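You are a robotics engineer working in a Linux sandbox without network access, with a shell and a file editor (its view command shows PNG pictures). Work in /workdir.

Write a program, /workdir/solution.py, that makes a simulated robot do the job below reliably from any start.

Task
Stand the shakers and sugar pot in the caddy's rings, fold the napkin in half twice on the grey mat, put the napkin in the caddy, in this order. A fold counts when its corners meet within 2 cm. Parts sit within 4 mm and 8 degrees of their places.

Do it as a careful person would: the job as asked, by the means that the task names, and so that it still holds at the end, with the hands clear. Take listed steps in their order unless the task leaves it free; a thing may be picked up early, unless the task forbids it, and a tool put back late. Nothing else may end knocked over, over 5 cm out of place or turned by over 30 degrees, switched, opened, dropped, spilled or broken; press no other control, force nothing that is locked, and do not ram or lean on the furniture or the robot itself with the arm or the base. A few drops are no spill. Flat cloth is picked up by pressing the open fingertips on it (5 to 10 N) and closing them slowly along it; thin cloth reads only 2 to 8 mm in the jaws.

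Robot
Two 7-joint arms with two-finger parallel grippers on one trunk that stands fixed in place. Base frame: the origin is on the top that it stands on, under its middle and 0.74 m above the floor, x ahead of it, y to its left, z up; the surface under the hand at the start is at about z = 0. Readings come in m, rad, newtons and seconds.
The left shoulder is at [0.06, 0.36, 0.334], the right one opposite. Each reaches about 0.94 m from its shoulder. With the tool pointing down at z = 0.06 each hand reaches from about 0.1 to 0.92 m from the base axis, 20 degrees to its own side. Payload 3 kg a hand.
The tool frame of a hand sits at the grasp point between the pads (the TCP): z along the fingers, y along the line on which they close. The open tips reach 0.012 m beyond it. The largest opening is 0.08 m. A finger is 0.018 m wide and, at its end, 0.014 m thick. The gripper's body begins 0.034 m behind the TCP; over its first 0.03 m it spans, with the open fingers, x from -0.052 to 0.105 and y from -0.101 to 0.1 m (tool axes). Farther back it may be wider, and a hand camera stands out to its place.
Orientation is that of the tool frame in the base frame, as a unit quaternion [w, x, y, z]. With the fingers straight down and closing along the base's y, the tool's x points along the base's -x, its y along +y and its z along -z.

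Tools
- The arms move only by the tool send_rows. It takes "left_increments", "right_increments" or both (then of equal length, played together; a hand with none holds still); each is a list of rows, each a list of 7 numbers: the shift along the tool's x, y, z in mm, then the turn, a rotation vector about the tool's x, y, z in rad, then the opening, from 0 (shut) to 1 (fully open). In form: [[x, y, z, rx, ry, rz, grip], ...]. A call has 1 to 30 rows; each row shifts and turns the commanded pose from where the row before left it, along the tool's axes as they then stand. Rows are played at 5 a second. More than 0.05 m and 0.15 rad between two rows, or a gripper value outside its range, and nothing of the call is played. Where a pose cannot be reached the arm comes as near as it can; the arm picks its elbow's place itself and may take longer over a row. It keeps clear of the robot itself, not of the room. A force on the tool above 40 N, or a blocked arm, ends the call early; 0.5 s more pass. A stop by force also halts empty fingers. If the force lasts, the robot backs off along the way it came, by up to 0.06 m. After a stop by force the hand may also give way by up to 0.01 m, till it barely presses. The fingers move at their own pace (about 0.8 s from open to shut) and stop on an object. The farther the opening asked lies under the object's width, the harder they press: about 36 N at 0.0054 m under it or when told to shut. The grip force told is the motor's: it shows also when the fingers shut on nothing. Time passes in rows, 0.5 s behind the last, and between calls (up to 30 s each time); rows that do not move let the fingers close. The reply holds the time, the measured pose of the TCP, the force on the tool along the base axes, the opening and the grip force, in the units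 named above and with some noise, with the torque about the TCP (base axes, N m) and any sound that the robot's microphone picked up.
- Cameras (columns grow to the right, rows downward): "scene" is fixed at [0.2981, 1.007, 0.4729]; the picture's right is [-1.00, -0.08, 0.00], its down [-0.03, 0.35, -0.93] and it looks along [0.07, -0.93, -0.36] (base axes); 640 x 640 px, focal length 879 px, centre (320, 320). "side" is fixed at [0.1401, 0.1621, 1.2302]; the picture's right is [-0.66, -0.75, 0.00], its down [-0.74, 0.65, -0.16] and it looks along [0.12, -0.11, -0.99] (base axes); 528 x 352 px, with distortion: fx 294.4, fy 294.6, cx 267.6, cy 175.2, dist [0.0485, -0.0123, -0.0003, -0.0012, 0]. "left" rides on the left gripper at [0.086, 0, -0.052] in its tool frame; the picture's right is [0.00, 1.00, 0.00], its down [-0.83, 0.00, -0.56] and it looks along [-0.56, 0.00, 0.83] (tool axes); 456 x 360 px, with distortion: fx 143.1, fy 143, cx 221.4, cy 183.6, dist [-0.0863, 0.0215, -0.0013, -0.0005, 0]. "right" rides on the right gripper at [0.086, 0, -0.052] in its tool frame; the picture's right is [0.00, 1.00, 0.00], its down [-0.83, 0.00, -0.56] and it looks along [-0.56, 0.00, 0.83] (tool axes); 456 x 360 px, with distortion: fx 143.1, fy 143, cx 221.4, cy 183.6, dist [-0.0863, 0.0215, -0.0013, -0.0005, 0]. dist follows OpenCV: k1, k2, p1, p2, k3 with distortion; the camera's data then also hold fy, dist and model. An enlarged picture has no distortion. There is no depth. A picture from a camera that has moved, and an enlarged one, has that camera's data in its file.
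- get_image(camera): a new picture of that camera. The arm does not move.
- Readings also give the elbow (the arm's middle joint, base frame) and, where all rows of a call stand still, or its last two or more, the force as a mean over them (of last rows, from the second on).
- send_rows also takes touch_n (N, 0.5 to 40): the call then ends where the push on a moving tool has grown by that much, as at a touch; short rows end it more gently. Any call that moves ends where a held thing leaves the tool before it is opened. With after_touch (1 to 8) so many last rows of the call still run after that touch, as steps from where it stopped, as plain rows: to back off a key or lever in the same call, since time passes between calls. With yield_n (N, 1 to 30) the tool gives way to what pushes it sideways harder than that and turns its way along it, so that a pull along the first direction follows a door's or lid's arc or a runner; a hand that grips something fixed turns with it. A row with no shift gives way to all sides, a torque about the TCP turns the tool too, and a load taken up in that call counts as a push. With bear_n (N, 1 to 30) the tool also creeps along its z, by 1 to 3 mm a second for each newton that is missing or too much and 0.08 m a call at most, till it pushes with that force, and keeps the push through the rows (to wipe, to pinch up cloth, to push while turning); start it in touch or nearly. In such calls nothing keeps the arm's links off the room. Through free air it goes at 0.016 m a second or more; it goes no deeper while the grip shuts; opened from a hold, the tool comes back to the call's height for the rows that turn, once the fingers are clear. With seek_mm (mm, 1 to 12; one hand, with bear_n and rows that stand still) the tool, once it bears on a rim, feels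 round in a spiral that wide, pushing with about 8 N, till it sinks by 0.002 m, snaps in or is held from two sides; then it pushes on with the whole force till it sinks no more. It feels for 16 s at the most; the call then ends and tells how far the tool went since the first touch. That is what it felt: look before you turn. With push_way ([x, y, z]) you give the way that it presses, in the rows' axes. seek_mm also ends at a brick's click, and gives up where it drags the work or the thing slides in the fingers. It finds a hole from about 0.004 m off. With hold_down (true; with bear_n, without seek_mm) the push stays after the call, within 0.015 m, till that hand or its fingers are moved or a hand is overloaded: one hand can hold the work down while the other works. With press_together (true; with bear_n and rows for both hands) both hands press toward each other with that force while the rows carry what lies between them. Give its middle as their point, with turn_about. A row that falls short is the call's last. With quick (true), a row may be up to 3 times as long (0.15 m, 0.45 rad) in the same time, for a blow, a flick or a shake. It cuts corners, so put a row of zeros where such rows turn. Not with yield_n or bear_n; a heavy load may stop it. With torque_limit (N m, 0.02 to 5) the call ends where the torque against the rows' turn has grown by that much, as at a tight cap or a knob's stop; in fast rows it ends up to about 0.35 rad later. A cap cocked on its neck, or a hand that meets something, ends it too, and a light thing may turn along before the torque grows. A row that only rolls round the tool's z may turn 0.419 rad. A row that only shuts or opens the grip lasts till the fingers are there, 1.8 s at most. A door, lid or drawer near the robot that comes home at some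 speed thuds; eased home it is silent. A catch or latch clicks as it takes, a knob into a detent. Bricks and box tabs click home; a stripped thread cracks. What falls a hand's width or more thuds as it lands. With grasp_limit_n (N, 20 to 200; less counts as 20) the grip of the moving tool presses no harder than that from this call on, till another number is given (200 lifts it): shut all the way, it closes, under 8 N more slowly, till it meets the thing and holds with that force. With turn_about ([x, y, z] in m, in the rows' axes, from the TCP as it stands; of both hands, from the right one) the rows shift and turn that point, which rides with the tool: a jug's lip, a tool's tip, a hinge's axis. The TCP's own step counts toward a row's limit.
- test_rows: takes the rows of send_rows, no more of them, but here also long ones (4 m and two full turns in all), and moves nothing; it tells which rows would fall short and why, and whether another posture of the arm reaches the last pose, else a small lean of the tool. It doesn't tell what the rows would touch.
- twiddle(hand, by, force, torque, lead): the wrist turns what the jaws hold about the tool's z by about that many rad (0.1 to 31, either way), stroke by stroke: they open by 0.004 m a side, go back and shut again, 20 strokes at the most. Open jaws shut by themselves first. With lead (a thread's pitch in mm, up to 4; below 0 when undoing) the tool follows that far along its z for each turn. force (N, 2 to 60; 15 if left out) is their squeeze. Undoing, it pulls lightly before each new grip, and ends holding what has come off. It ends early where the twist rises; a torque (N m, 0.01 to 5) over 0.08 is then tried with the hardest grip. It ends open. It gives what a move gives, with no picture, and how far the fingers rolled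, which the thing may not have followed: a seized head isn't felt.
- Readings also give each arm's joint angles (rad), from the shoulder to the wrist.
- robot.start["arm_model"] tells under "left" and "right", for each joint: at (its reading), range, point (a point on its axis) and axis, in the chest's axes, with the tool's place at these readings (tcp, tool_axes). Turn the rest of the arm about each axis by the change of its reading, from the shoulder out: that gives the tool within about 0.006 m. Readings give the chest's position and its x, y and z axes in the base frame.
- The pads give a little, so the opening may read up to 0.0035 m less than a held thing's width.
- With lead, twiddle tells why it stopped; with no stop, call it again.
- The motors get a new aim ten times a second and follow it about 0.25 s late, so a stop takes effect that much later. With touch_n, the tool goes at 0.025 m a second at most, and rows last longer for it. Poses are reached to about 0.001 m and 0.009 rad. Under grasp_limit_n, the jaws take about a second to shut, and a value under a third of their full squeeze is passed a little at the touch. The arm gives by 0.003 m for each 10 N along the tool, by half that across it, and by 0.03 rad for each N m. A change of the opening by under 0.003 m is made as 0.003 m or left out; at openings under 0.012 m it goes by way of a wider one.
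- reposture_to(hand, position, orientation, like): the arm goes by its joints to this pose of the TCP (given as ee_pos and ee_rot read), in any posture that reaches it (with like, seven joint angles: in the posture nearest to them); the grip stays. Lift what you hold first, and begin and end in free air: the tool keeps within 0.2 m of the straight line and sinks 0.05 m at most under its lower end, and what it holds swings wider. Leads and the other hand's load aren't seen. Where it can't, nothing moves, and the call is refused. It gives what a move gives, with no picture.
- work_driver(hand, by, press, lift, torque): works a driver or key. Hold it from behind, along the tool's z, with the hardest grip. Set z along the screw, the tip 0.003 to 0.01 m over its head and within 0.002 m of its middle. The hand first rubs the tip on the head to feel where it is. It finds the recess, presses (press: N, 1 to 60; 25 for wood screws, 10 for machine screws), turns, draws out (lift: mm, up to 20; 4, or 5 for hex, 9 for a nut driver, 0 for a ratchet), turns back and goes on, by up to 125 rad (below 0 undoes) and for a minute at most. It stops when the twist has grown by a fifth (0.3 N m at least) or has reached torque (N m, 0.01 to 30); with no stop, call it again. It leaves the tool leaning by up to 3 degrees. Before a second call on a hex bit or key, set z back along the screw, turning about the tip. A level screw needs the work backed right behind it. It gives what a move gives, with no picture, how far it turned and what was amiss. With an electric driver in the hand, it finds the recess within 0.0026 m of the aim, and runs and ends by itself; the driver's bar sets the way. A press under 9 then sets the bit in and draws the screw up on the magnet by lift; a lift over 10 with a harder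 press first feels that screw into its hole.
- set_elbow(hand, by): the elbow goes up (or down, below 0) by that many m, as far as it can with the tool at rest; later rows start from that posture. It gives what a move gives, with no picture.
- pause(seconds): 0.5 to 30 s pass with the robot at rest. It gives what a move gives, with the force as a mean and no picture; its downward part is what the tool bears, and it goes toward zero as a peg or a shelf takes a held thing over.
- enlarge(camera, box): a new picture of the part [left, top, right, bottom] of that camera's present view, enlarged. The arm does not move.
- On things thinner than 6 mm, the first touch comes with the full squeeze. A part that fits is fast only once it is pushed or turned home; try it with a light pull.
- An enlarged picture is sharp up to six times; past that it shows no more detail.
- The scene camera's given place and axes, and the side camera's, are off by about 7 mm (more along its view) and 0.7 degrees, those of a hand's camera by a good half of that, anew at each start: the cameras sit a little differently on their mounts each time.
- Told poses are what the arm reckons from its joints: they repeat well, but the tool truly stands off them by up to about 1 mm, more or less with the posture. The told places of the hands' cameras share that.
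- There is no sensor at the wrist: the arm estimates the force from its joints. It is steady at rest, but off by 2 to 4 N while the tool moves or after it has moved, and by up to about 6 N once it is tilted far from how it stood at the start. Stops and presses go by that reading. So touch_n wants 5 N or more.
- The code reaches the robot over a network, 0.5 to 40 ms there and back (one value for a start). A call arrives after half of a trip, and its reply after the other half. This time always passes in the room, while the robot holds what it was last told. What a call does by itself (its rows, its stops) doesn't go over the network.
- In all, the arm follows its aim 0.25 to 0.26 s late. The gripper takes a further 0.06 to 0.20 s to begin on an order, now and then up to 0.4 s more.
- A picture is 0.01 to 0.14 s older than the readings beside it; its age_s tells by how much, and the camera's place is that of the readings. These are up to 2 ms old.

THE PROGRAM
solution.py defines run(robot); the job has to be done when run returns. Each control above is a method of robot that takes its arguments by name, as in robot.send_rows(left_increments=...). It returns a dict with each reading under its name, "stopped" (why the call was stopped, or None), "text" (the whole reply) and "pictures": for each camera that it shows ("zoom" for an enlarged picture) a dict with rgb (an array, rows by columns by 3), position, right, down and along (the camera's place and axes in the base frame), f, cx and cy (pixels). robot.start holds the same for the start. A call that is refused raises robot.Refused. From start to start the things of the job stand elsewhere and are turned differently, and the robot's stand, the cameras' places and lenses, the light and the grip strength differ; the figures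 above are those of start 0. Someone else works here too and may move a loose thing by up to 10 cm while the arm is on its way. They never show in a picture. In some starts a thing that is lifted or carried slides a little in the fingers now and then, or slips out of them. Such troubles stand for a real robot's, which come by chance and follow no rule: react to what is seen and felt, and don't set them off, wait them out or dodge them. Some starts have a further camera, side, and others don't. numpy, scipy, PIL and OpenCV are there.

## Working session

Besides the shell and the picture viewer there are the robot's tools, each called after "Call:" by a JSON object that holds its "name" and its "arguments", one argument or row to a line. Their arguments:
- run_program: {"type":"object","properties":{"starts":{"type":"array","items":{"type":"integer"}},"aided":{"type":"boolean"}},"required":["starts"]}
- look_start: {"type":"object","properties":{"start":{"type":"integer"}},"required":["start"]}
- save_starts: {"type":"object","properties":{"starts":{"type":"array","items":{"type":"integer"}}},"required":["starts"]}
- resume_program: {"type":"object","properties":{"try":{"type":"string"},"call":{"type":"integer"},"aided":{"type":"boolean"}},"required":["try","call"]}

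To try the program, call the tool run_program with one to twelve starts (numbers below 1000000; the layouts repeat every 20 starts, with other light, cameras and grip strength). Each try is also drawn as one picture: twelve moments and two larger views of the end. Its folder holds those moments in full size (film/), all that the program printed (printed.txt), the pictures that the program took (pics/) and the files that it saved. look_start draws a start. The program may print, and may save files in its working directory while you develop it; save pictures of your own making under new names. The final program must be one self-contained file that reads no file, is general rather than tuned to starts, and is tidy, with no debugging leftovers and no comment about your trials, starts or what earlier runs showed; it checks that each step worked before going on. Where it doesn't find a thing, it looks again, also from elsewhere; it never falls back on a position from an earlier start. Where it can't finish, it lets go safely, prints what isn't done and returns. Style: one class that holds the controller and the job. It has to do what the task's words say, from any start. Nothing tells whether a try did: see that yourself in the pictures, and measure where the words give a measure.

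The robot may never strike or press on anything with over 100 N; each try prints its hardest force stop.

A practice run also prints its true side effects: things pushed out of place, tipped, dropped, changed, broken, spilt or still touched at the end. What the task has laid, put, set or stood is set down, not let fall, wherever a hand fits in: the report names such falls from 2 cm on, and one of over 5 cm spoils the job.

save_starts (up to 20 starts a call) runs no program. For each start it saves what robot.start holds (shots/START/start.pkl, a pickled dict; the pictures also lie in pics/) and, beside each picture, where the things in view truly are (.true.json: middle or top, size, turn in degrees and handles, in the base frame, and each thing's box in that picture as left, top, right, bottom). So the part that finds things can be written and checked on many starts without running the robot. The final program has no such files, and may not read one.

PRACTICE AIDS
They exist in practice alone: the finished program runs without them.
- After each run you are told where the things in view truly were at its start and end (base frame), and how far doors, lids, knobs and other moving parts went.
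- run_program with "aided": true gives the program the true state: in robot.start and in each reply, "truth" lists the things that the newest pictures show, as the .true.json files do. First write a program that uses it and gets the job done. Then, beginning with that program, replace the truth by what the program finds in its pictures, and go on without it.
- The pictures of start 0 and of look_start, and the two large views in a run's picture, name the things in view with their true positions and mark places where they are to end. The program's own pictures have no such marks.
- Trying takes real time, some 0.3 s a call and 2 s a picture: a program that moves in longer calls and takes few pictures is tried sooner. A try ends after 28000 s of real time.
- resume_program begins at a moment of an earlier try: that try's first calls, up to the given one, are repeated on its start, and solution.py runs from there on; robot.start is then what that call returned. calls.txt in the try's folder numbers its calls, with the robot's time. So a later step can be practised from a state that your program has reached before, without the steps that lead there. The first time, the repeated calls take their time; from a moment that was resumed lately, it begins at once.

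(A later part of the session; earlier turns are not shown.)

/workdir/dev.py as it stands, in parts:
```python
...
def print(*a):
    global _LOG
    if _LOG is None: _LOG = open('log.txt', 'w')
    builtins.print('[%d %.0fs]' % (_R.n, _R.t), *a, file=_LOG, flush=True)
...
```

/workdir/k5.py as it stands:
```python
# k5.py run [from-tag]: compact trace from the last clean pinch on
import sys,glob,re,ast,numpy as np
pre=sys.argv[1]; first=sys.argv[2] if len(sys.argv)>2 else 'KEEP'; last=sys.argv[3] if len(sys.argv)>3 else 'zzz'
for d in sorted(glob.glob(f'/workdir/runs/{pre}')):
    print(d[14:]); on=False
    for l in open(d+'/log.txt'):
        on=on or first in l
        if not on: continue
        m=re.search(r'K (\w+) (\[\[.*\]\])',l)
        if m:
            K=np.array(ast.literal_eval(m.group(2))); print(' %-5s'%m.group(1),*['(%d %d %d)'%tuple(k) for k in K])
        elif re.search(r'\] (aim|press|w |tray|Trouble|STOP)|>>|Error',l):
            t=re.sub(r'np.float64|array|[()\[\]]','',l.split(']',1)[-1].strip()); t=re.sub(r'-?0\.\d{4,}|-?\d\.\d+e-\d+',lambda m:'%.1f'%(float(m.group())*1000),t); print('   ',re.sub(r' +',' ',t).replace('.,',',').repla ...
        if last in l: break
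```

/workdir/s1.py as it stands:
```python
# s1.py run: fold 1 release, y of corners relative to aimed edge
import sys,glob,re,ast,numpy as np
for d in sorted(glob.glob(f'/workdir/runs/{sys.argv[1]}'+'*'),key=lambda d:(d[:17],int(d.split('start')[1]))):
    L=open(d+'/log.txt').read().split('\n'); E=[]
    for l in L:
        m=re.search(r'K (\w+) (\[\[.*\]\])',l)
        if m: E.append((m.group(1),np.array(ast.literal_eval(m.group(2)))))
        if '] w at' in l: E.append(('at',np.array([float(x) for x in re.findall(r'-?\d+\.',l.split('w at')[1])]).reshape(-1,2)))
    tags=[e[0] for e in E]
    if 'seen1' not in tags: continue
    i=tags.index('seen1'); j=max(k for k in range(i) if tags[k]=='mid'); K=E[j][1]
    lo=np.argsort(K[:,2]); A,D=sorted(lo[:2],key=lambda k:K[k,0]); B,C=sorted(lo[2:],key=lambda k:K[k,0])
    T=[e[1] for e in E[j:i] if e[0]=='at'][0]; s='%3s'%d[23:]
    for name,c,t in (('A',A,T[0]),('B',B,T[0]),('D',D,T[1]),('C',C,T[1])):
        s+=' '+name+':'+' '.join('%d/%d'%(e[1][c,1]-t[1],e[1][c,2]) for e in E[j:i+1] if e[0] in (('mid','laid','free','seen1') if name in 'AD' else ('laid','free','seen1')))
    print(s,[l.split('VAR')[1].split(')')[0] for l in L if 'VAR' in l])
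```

```bash
cd /workdir; python3 st.py 091 -p; python3 s1.py 091; python3 k5.py 091_start11 seen1; grep -h "open " runs/091_start0/log.txt | grep -v "K " | cut -c1-250
```

```text
0 35 3 34 12 4 08: n8
2 35 45 4 12 4 08: n3 p(-25 22 -14)(16 -12 19) F1(12 4 3)(-21 5 -8) p(1 -31 -11)(22 -23 -13) |(10 6 2)(24 9 5)(16 27 28) 42 T1  the napkin isn't in the fingers
3 35 3 34 12 48 03: n8
4 35 45 34 12 4 03: n3 p(-29 23 -12)(40 21 -10) F1(5 8 -1)(-5 -11 3) p(14 -31 -3)(8 -22 -15) |(4 9 -1)(-2 10 2)(28 38 14) 49 |(-2 -1 -5)(-74 25 -39)(-56 60 -25) 87
5 35 3 4 12 4 08: n3 p(-25 10 -9)(26 10 -13) F1(0 10 9)(-7 -5 5) p(-4 -47 4)(20 -32 -10) |(-1 7 1)(-1 -17 4)(16 -1 17) 26 T1  the napkin isn't where it was
6 35 45 34 12 48 08: n3 p(-33 20 -10)(37 19 -7) F1(-1 9 8)(-8 -18 6) p(15 -41 2)(11 -22 -11) |(-3 7 1)(-4 -3 6)(-3 19 12) 22 |(-15 7 0)(-60 -5 0)(-72 14 0) 73
7 35 3 34 12 4 03: n3 p(-24 12 -10)(30 8 -10) F1(-3 10 9)(0 -10 9) p(16 -36 4)(0 -23 -6) |(-3 6 0)(-22 -11 -3)(-6 10 17) 33 |(-26 -2 1)(-20 -1 0)(-62 -100 7) 117
8 35 45 4 12 4 03: n6 p(-32 24 -12)(41 22 -13) F1(-1 -2 10)(-5 -17 9) p(14 -61 3)(1 -23 -17) |(-2 -6 3)(-32 -38 1)(56 65 2) 135 T1  the napkin isn't where it was
9 35 3 34 12 48 08: n5 p(-13 16 -12)(24 6 2) F1(11 1 13)(-14 -4 17) p(-10 -47 -6)(18 -26 -15) |(10 -4 3)(5 -9 1)(12 -2 10) 15 |(-38 -1 -3)(-18 -66 -3)(-31 -71 5) 77 T1  stopped in row 11 (left hand): the force on the tool passed
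10 35 45 34 12 4 08: n3 p(-28 24 -12)(37 21 -9) F1(-1 9 7)(-3 -13 5) p(9 -37 -2)(3 -25 -13) T1  the near end of the napkin doesn't lie well
11 35 3 4 12 4 03: n3 p(-24 10 -11)(24 7 -12) F1(1 10 8)(-6 -14 5) p(6 -15 4)(10 -23 -14) |(-1 6 0)(2 12 0)(12 5 13) 18 |(26 16 0)(1 -123 0)(-36 -104 9) 141
12 35 45 34 12 48 03: n8
  2 A:0/9 1/9 0/9 -1/7 B:58/4 5/13 3/10 D:3/13 2/13 1/12 2/11 C:27/27 6/4 7/3 [' (0.035, 0.045']
  4 A:1/7 -1/7 -1/7 2/8 B:56/7 9/13 10/7 D:-2/12 -3/12 -3/12 -4/6 C:46/3 53/4 -15/9 [' (0.035, 0.045']
  5 A:2/4 1/4 0/4 3/3 B:44/8 24/18 13/12 D:-8/12 -7/12 -9/11 -9/8 C:48/10 48/6 -14/13 [' (0.035, 0.03']
  6 A:1/4 0/3 0/3 2/2 B:57/7 11/16 11/10 D:-7/11 -9/11 -10/11 -6/6 C:45/3 57/3 -24/12 [' (0.035, 0.045']
  7 A:3/4 2/4 2/4 4/4 B:45/6 25/16 14/13 D:-5/12 -5/12 -5/12 -6/4 C:44/7 53/5 -16/13 [' (0.035, 0.03']
  8 A:8/2 7/2 5/1 9/1 B:51/6 8/16 7/11 D:17/24 19/23 14/22 -2/4 C:60/4 24/30 -19/13 [' (0.035, 0.045']
  9 A:4/1 2/1 1/1 3/1 B:50/7 16/17 4/14 D:-9/7 -8/10 -10/5 -10/1 C:50/21 53/9 -14/18 [' (0.035, 0.03']
 10 A:2/4 2/4 1/3 0/3 B:58/10 13/16 9/10 D:-10/12 -9/12 -10/12 -15/5 C:51/3 47/5 -28/10 [' (0.035, 0.045']
 11 A:5/10 5/10 5/10 7/8 B:45/7 28/18 17/16 D:-7/12 -7/12 -7/12 -9/4 C:46/6 50/5 -23/9 [' (0.035, 0.03']
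091_start11
 seen1 (249 -243 8) (250 -233 16) (575 -250 9) (581 -236 4)
    aim left 1.0 -4.5
    aim right -0.5 -5.5
 aimed (249 -243 8) (250 -233 16) (575 -250 9) (581 -236 4)
    w aim 596 -88 580 -242.
    press 16.2, 1.7, 0.387, 0.016, 3.7, 0.211
    w pinch 2.7, 3.9
 held  (252 -240 8) (253 -230 16) (550 -213 32) (554 -221 14)
    w free left 409 -91 420, -74, 0.47
    w free right 394 -261 415, -239, 0.63
 mid   (411 -239 8) (412 -229 15) (539 -215 133) (546 -223 115)
    w lay 16.5 7.0
 low   (411 -239 8) (413 -229 17) (463 -221 40) (469 -228 22)
    w lay 0.0 -3.5
 low   (411 -239 8) (413 -230 16) (457 -220 39) (463 -227 22)
    w at 414 -83 411 -239.
 laid  (407 -240 7) (409 -230 16) (457 -222 31) (463 -227 11)
 open  (407 -239 7) (409 -230 16) (417 -221 25) (444 -229 29)
 free  (407 -240 6) (407 -234 6) (410 -228 6) (429 -229 25)
 half  (406 -241 6) (406 -235 5) (408 -230 6) (427 -232 24)
 done  (409 -245 5) (408 -239 5) (411 -233 5) (418 -240 15)
    w pin 19.5, -1.3, 0.164, 19.7, -2.9, 0.017
 seen2 (409 -245 5) (408 -239 5) (411 -233 5) (421 -240 18)
    tray 0.484 -160.6 122.5 172.7 182.7 370.3 249.6
    aim left -1.5 11.5
    aim right 3.0 15.0
 aimed (409 -245 5) (408 -239 5) (411 -233 5) (421 -240 18)
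    w aim 391 -82 411 -261.
    press 17.2, 2.2, 0.141, 17.7, 5.3, 0.696
    w pinch 7.8, 0.003
 held  (437 -238 4) (437 -232 8) (453 -225 6) (480 -223 18)
 air   (569 155 6) (592 173 15) (622 48 93) (609 57 129)
 laid  (572 158 5) (599 174 6) (574 38 14) (542 60 15)
    w pin 22.4, 0.2, 0.309, 22.6, -0.5, 0.771
 open  (573 158 6) (599 174 6) (574 35 6) (539 54 15)
 seen2 (573 158 6) (599 174 6) (574 35 6) (537 54 15)
    tray 600.4 125.1 -44.2 136.2 185.6 96.1 188.9
[21 36s] open 0.29 [([192, 32], np.float64(0.57)), ([254, 3], np.float64(0.19)), ([382, 28], np.float64(0.56)), ([374, 141], np.float64(0.21)), ([353, 203], np.float64(0.71)), ([166, 184], np.float64(0.66))]
[34 61s] open 0.77 [([253, -402], np.float64(0.82)), ([535, -433], np.float64(0.69)), ([532, -118], np.float64(0.73)), ([269, -74], np.float64(0.68))]
[53 100s] open 0.94 [([295, -380], np.float64(0.83)), ([570, -399], np.float64(0.18)), ([652, -77], np.float64(0.7)), ([326, -47], np.float64(0.81)), ([611, -370], 0.0)]
[84 160s] open 0.97 [([273, -375], np.float64(0.94)), ([605, -377], np.float64(0.92)), ([588, -50], np.float64(0.17)), ([269, -37], np.float64(0.75))]
[102 198s] open 0.96 [([279, -382], np.float64(0.68)), ([601, -396], np.float64(0.18)), ([644, -83], np.float64(0.14)), ([313, -49], np.float64(0.65))]
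[121 237s] open 0.96 [([274, -375], np.float64(0.88)), ([609, -373], np.float64(0.45)), ([267, -41], np.float64(0.66)), ([589, -53], 0.0)]
[139 275s] open 0.96 [([279, -381], np.float64(0.86)), ([605, -392], np.float64(0.88)), ([638, -74], np.float64(0.27)), ([301, -50], np.float64(0.73))]
[158 313s] open 0.97 [([272, -374], np.float64(0.83)), ([612, -377], np.float64(0.59)), ([267, -41], np.float64(0.71)), ([587, -49], 0.0)]
```

```bash
cd /workdir; python3 rv.py 10 190 laid:0:1,open:0:1,free:0:1,half:0:1,done:0:1,laid:0:2,open:0:2,free:0:2,half:0:2,done:0:2 091_start4 091_start5 091_start6 091_start7 091_start11
```

```text
(no output)
```

View /workdir/v/m.png

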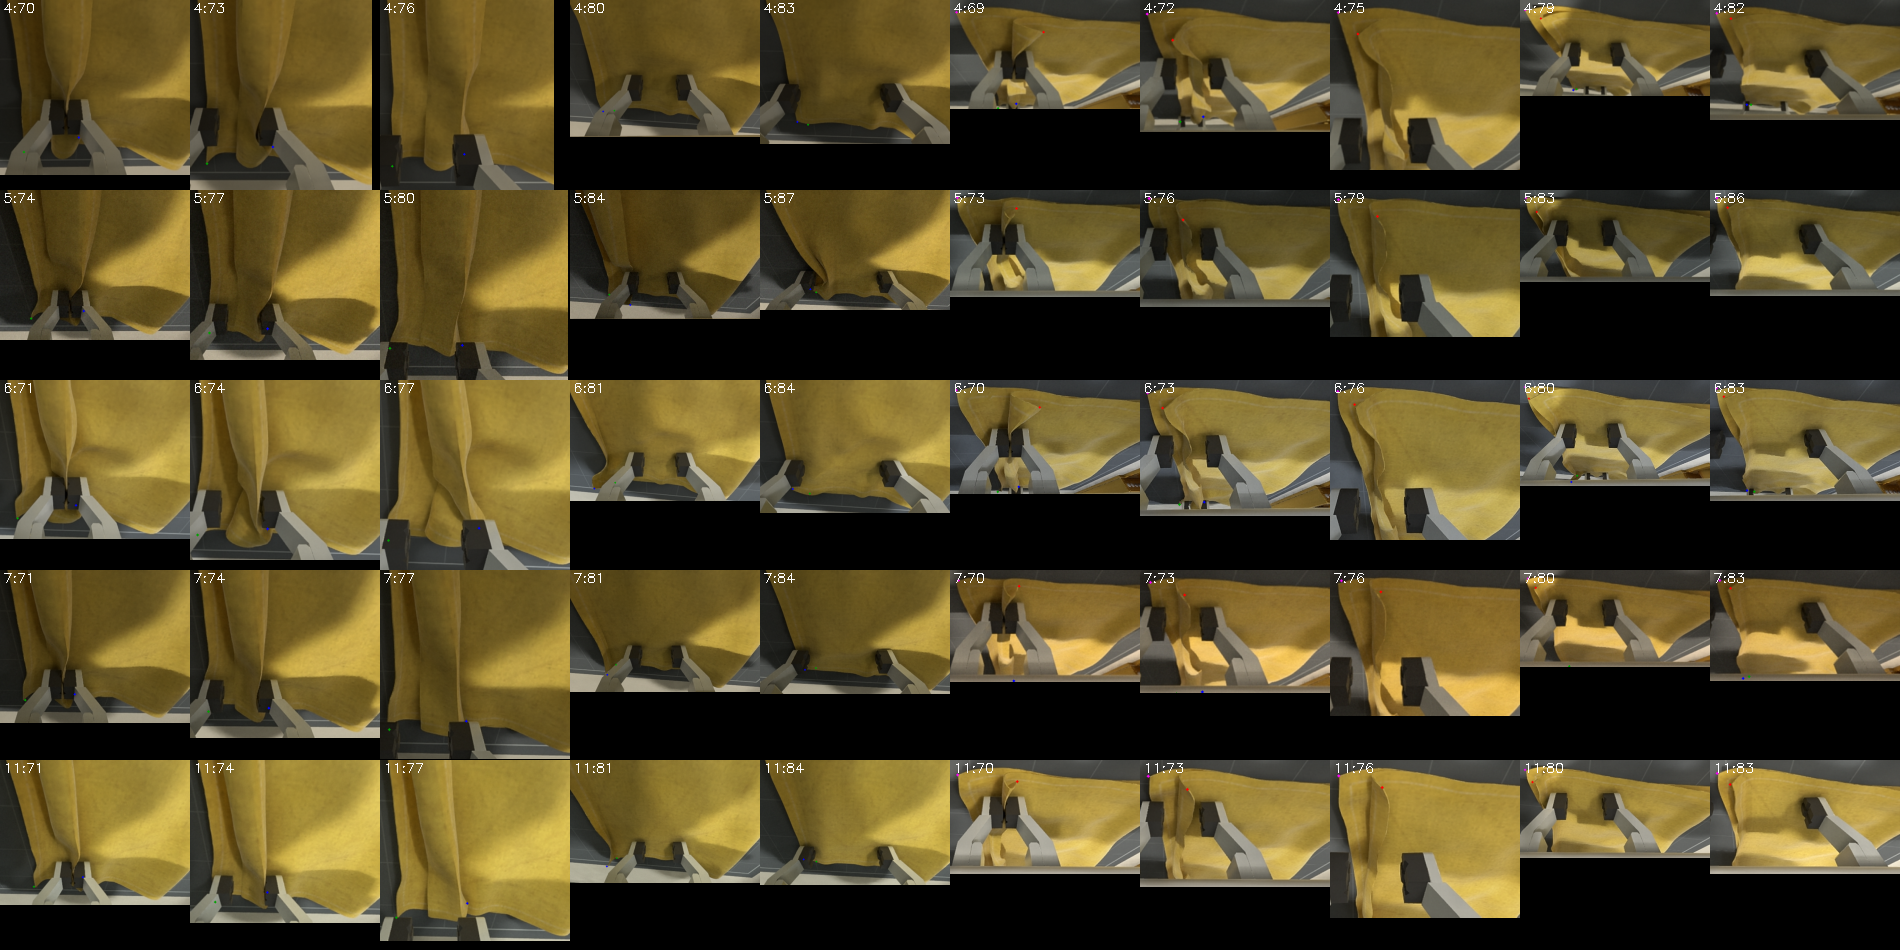

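```bash
cd /workdir; python3 k5.py '091_start[24679]' seen2 air | grep -v "tray\|w aim"; ls runs | grep "^04[1-8]"; for r in runs/041_* runs/042_* runs/044_* runs/046_*; do echo $r; grep "K \|w " $r/log.txt | cut -c1-170 | head -6; done; sed -n '/^def run/,$p' runs/042_*/solution.py | head -50
```

```text
091_start2
 seen2 (408 -249 6) (418 -243 8) (432 -240 11) (424 -222 34)
    aim left 3.5 12.5
    aim right -3.5 -9.5
 aimed (408 -249 6) (418 -243 8) (432 -240 11) (424 -222 34)
    press 16.1, 3.8, 0.084, 18.1, 7.8, 0.688
    w pinch 0.0, 4.1
    press 16.3, 1.8, 0.11
    w pinch 0.0
    Trouble: the napkin isn't in the fingers
    raise RuntimeError"the napkin isn't in the fingers"
    RuntimeError: the napkin isn't in the fingers
091_start4
 seen2 (409 -245 3) (413 -236 2) (407 -235 5) (437 -207 17)
    aim left -1.0 12.5
    aim right 0.5 -5.0
 aimed (409 -245 3) (413 -236 2) (407 -235 5) (437 -207 17)
    press 17.7, 4.0, 0.312, 0.017, 4.2, 0.677
    w pinch 3.7, 2.7
 held  (416 -237 6) (421 -229 4) (468 -242 13) (492 -215 17)
 air   (603 14 49) (601 14 43) (594 38 139) (609 67 147)
091_start6
 seen2 (421 -253 2) (418 -246 3) (417 -256 8) (418 -234 14)
    aim left 6.0 2.0
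    aim right 1.0 4.5
 aimed (421 -253 2) (418 -246 3) (417 -256 8) (418 -234 14)
    press 17.3, 3.0, 0.176, 18.1, 2.6, 0.663
    w pinch 3.9, 8.1
 held  (464 -249 3) (461 -242 5) (463 -253 3) (474 -232 8)
 air   (622 44 91) (616 54 92) (600 41 101) (605 62 115)
091_start7
 seen2 (426 -255 4) (423 -249 4) (404 -266 1) (420 -245 21)
    aim left 0.0 22.0
    aim right -1.5 9.0
 aimed (426 -255 4) (423 -249 4) (404 -266 1) (420 -245 21)
    press 17.1, 4.1, 0.117, 17.4, 5.8, 0.764
    w pinch 4.9, 8.3
 held  (462 -242 1) (460 -235 2) (449 -253 3) (463 -235 14)
 air   (614 168 46) (608 161 61) (601 157 43) (619 66 116)
091_start9
 seen2 (410 -239 1) (420 -243 4) (415 -248 2) (422 -241 11)
    aim left -5.0 5.5
    aim right -3.5 3.5
 aimed (410 -239 1) (420 -243 4) (415 -248 2) (422 -241 11)
    press 17.8, 3.8, 0.227, 17.5, 5.5, 0.417
    w pinch 0.004, 3.2
 held  (437 -232 1) (448 -235 6) (464 -247 2) (478 -231 9)
 air   (574 117 40) (561 114 56) (616 42 98) (612 56 115)
041_start1
042_start1
043_start1
044_start1
045_start1
046_start1
047_start1
048_start1
runs/041_start1
[9 214s] K held [[368, -236, 5], [374, -219, 14], [384, -229, 11], [366, -221, 1]] open 0.16 top 0.055 gaps [20, 22, 16, 14, 18, 15]
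[12 216s] K hang [[406, -238, 91], [401, -222, 101], [404, -232, 113], [418, -220, 86]] open 0.1 top 0.186 gaps [20, 33, 22, 16, 23, 23]
[16 223s] K laid [[550, 51, 6], [527, 63, 18], [543, 50, 19], [578, 74, 5]] open 0.13 top 0.051 gaps [29, 45, 36, 21, 15, 54]
[20 233s] K open [[545, 51, 6], [509, 66, 11], [509, 55, 17], [577, 83, 6]] open 0.19 top 0.042 gaps [39, 74, 45, 13, 38, 70]
runs/042_start1
[8 199s] K held [[371, -240, 9], [375, -222, 13], [379, -224, 13], [371, -230, 1]] open 0.17 top 0.049 gaps [19, 16, 13, 4, 18, 15]
[11 201s] K hang [[402, -240, 104], [395, -223, 105], [391, -224, 120], [423, -225, 90]] open 0.1 top 0.178 gaps [18, 44, 29, 16, 25, 32]
[15 209s] K laid [[523, 62, 12], [520, 84, 18], [526, 69, 32], [567, 63, 6]] open 0.13 top 0.057 gaps [23, 49, 44, 21, 21, 53]
[19 216s] K open [[521, 58, 6], [509, 92, 6], [505, 54, 12], [569, 65, 6]] open 0.19 top 0.057 gaps [36, 65, 49, 39, 18, 66]
runs/044_start1
[8 207s] K held [[365, -251, 10], [370, -231, 14], [382, -235, 15], [361, -239, 3]] open 0.19 top 0.043 gaps [21, 25, 14, 13, 24, 16]
[10 209s] K hang [[439, -252, 83], [436, -229, 91], [438, -236, 101], [460, -236, 68]] open 0.09 top 0.204 gaps [25, 40, 30, 12, 24, 34]
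[13 219s] K laid [[513, 26, 13], [515, 52, 19], [526, 44, 18], [495, 51, 7]] open 0.2 top 0.05 gaps [27, 34, 31, 14, 23, 23]
[16 225s] K open [[511, 26, 11], [506, 51, 17], [508, 47, 19], [495, 51, 8]] open 0.22 top 0.036 gaps [26, 17, 30, 5, 23, 14]
runs/046_start1
[6 203s]    >> run stopped in row 15 (left hand): the held thing left the tool; the commanded pose is now the measured one
RuntimeError: stopped in row 15 (left hand): the held thing left the tool; the commanded pose is now the measured one
def run(robot):
    job=begin(robot,'/workdir/runs/034_start1'); self=job
    Q=np.array([[338, -242], [503, -253], [510, -78], [350, -73]])/1000
    k=variant(41)
    w,bear,two=[(0.08,8,1),(0.08,8,0)][k]
    print('V',k,w,bear,two); c=Q.mean(0)
    grips = edge_grips([(Q[2]+Q[3])/2,(Q[0]+Q[1])/2], -1, SIDE_BY_SIDE, 0.0)
    if not two: grips={'right':Grip(c,grips['right'].inward,pointing_down(np.pi/2))}
    def pics(tag,half=0.1):
        job.look('right',job.position('right'),half,0.03); snap(job,sum(job.position(h) for h in grips)/len(grips)-0.02*UP,0.13)
        trueK(job,tag,False)
    self.settle_at("right", at(grips["right"].place, 0.18), grips["right"].rotation, w)
    if two: self.travel("left", at(grips["left"].place, 0.1), grips["left"].rotation, w, 0.13)
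    self.carry_edge(grips,[(0,0.018+z) for z in (0.04, 0.02, 0.008, 0.004, 0.002)],0.045)
    self.move({hand: [(None,)] * 4+[(None, None, (1 - part) * w) for part in np.arange(1, 13) / 12] for hand, grip in grips.items()}, bear_n=bear, grasp_limit_n=200)
    self.move({hand: [(self.position(hand) + z * UP,) for z in (0.006, 0.014)] for hand in grips})
    print("pinch", [(self.position(hand), self.width(hand)) for hand in grips]); pics('held')
    self.carry_edge(grips, ((0.0, 0.04), (0.0, 0.16)), 0.02); pics('hang')
    ends={h:g._replace(place=g.place+job.caddy[:2]-c) for h,g in grips.items()}
    self.carry_edge(ends, ((0.0, 0.16),(0.0, 0.05),(0,0.024)), 0.015); pics('laid')
    self.move({hand: [(None,)] * 4+[(None, None, part * w) for part in np.arange(1, 13) / 12] for hand, grip in grips.items()}, bear_n=5)
    self.move({hand: [(self.position(hand) + z * UP,) for z in (0.006, 0.06)] for hand in grips}); pics('open')
```

```bash
cd /workdir; python3 rv.py 8 230 seen0:0,seen0:1,seen0:2,seen0:3,seen0:4,seen0:5,seen0:6,seen0:7 091_start0 091_start3 091_start12; grep -n "STACK\|QUAD\|4)" runs/088_start9/solution.py | head -20; sed -n '/^def run/,$p' runs/088_start9/solution.py | head -30
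```

```text
15:SURVEY_POSES = (("right", (0.27, 0.24), (0.09, -0.28)), ("right", (0.27, 0.24), (0.05, -0.08)),
16:                ("left", (0.27, 0.24), (0.15, 0.23)), ("right", (0.3, -0.15), (0.12, -0.15)),
29:    "sugar pot": {"radius": 0.024, "hold": 0.046, "band": (0.016, 0.034), "rims": ((0.022, 0.049), (0.022, 0.053)),
33:ANY_YAW = (None, *np.arange(24) * np.pi / 12)
52:          (0.006, 0.002, 0.014), (0.006, 0.012, 0.014))
54:              *[(-0.019, 0.003, 0.0)] * 4)
143:    return view["f"] * local[..., :2] / np.maximum(local[..., 2:], 1e-4) + view["centre"]
153:    flat = np.float32(np.clip(pixels, -1e4, 1e4)).reshape(-1, 2)
156:                       borderValue=(np.nan,) * 4)
235:    side = np.repeat(np.arange(4), 40)
236:    part = np.tile(np.linspace(0.04, 0.96, 40), 4)[:, None]
237:    for reach in (0.03, 0.01, 0.004):
297:    brass = np.float32((tint[..., 1] > 0.4) & (tint[..., 0] < 0.75))
300:    for angle in np.arange(-0.6, 0.61, 0.04):
397:    thing = best_of([thing._replace(yaw=yaw) for yaw in yaws], reach, max(0.001, reach / 14))[0]
399:    return best_of([thing._replace(yaw=yaw) for yaw in turns], 0.003, 0.0004)
449:              for angle in caddy[2] + np.arange(4) * np.pi / 2]
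483:    sharpness = bend(10) + bend(24)
499:    for outward in direction(bounding_box(outline)[2] + np.array([1, 3, 5, 7]) * np.pi / 4):
520:    return np.array([corner_toward(outline, direction(angle + k * np.pi / 4)) for k in (-3, -1, 1, 3)])
def run(robot):
    folder, *p = V[variant(86)]
    job = begin(robot, "/workdir/runs/" + folder); print(folder, p)
    put(job, quadrangle(job.see_napkin()), *p)
    o = job.see_napkin(); job.in_caddy(o)
```

View /workdir/v/m.png

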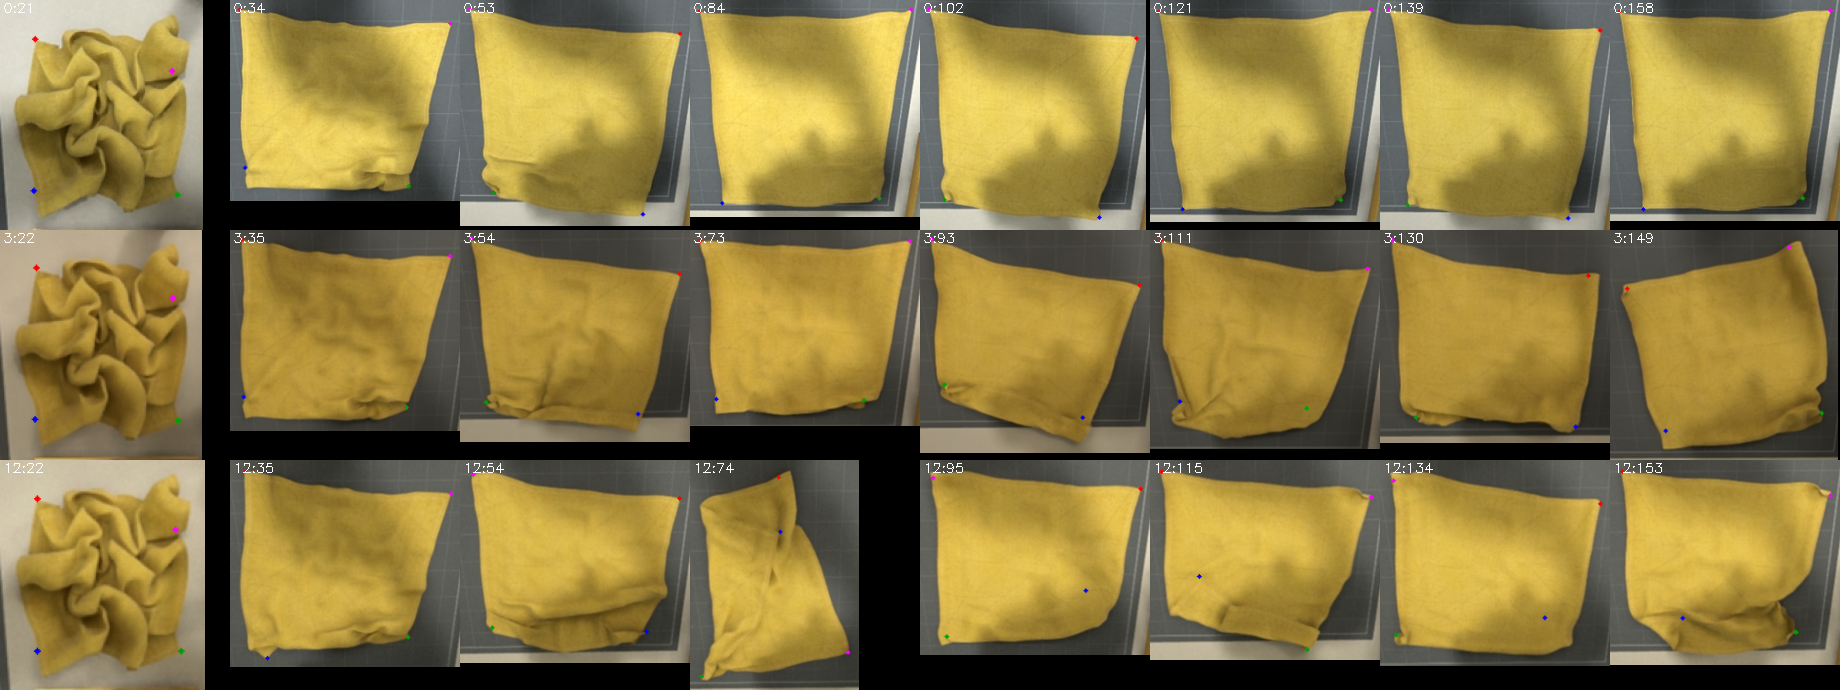

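```bash
cd /workdir; cat > s2.py <<'E'
# s2.py run: fold 2 error budget: aim-C, aim-D | at-A, at-B | final C-at, D-at, A moved
import sys,glob,re,ast,numpy as np
f=lambda v:'(%s)'%' '.join('%3d'%x for x in np.round(v))
for d in sorted(sum([glob.glob(f'/workdir/runs/{a}*') for a in sys.argv[1:]],[]),key=lambda d:(d[:17],int(d.split('start')[1]))):
    L=open(d+'/log.txt').read().split('\n'); E=[]
    for l in L:
        m=re.search(r'K (\w+) (\[\[.*\]\])',l)
        if m: E.append((m.group(1),np.array(ast.literal_eval(m.group(2)))))
        for t in ('at','aim'):
            if '] w %s '%t in l: E.append((t,np.array([float(x) for x in re.findall(r'-?\d+\.',l.split('w '+t)[1])]).reshape(-1,2)))
    tags=[e[0] for e in E]
    if 'seen2' not in tags: continue
    i=tags.index('seen2'); last=lambda t:[e[1] for e in E[:i] if e[0]==t][-1]
    K=last('aimed'); o=np.argsort(K[:,0]); K1=[e[1] for e in E[:tags.index('seen1')] if e[0]=='mid'][-1]
    A,B=sorted(o[:2],key=lambda k:K1[k,2]); D,C=sorted(o[2:],key=lambda k:K1[k,2])
    aim=last('aim')[-1]; at=last('at')[-1]; low=last('low'); F=E[i][1]; mv=(F[A]+F[B]-low[A]-low[B])[:2]/2
    if np.ptp(F,axis=0).max()>60: continue
    print(d[14:17],'%2s'%d[23:],'C,D-aim',f(K[C]-[*aim,0]),f(K[D]-[*aim,0]),'A,B-at',f(low[A]-[*at,0]),f(low[B]-[*at,0]),'moved',f(mv),'C,D-at',f(F[C]-[*at+mv,0]),f(F[D]-[*at+mv,0]))
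E
python3 s2.py 089 090 091
```

```text
089  2 C,D-aim ( -3   6   7) ( -1  -4  11) A,B-at (  1   1   1) (  7  29   8) moved ( -6   0) C,D-at (  4  23   5) ( 14  20   9)
089  3 C,D-aim ( -2   7   6) ( -2   0  12) A,B-at ( -1  -2   7) (  6   9  11) moved (  2  -1) C,D-at (-12  10   2) ( 10   3  18)
089  5 C,D-aim ( -4  -2  14) ( -6  -1   8) A,B-at ( -5 -11   9) (  1  -5  13) moved (  2  -2) C,D-at (  2  14   3) ( 20  -2  12)
089  7 C,D-aim ( -2   3  17) ( -5   3  10) A,B-at ( -3   0   8) (  2   7  11) moved ( -2  -3) C,D-at ( -4  -4   4) ( 12  -1  14)
090  0 C,D-aim ( -5  -3   3) ( -3  16   4) A,B-at (  0  -1   5) ( 13   6  15) moved (  3 -15) C,D-at ( -8   2   4) ( -3  23   7)
090  3 C,D-aim ( -4   3  14) ( -5  -5  11) A,B-at (-27   7   1) (-27  17  16) moved (-31  24) C,D-at (-34  -2   2) (  2 -16  28)
090  4 C,D-aim ( -3  -4  12) (  1  11   3) A,B-at (  1   0   8) (  1   7   8) moved ( -4   5) C,D-at (-12  -3   8) ( 10  20  11)
090  6 C,D-aim ( -3  -8  13) ( -2   8   4) A,B-at ( -2   2   6) ( -4  14  13) moved (-12  -5) C,D-at ( -4 -10  12) (  1  15  17)
090  8 C,D-aim ( -7   0  14) (  3  19   7) A,B-at ( -3  -7  10) (  2  -2  12) moved (  0  -2) C,D-at (  2   3   6) ( 18  17  17)
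090 11 C,D-aim ( -5  -4  12) (  2   7   4) A,B-at (  7   2   1) (  4  15  15) moved ( -1  -8) C,D-at ( 11  17   6) ( 18   9  14)
091  2 C,D-aim (-19  10   3) (  2   5  11) A,B-at ( -3  -3   7) (  8   2   9) moved ( -4 -12) C,D-at ( 22   6  11) ( 14  24  34)
091  4 C,D-aim ( -4   3   9) (  1  14   6) A,B-at ( -4  -2   6) (  0   6   4) moved ( -5   2) C,D-at ( -6   8   5) ( 24  36  17)
091  5 C,D-aim (-13  -8  13) ( -6  -3   8) A,B-at ( -1   0   1) (  1  10  13) moved ( -6  -4) C,D-at (  0 -16   5) ( 16   0  18)
091  6 C,D-aim ( -7   1  12) (  1  19   6) A,B-at (  3   4   1) (  1  12   6) moved (  6  -6) C,D-at (  0   2   8) (  0  24  14)
091  7 C,D-aim ( -1  -3  13) ( -1   7   4) A,B-at (  3   2   4) (  2   9  11) moved (  3  -4) C,D-at (-18  -8   1) ( -2  12  21)
091  9 C,D-aim (-13   1  18) (  1   5   1) A,B-at (  5   3   1) ( 16   2  14) moved ( -2   0) C,D-at ( 10  -4   2) ( 18   2  11)
091 11 C,D-aim ( -5  -8   9) (  1   6   4) A,B-at (  0   0   8) (  2   9  16) moved ( -4  -8) C,D-at (  4  14   5) ( 14   6  18)
```

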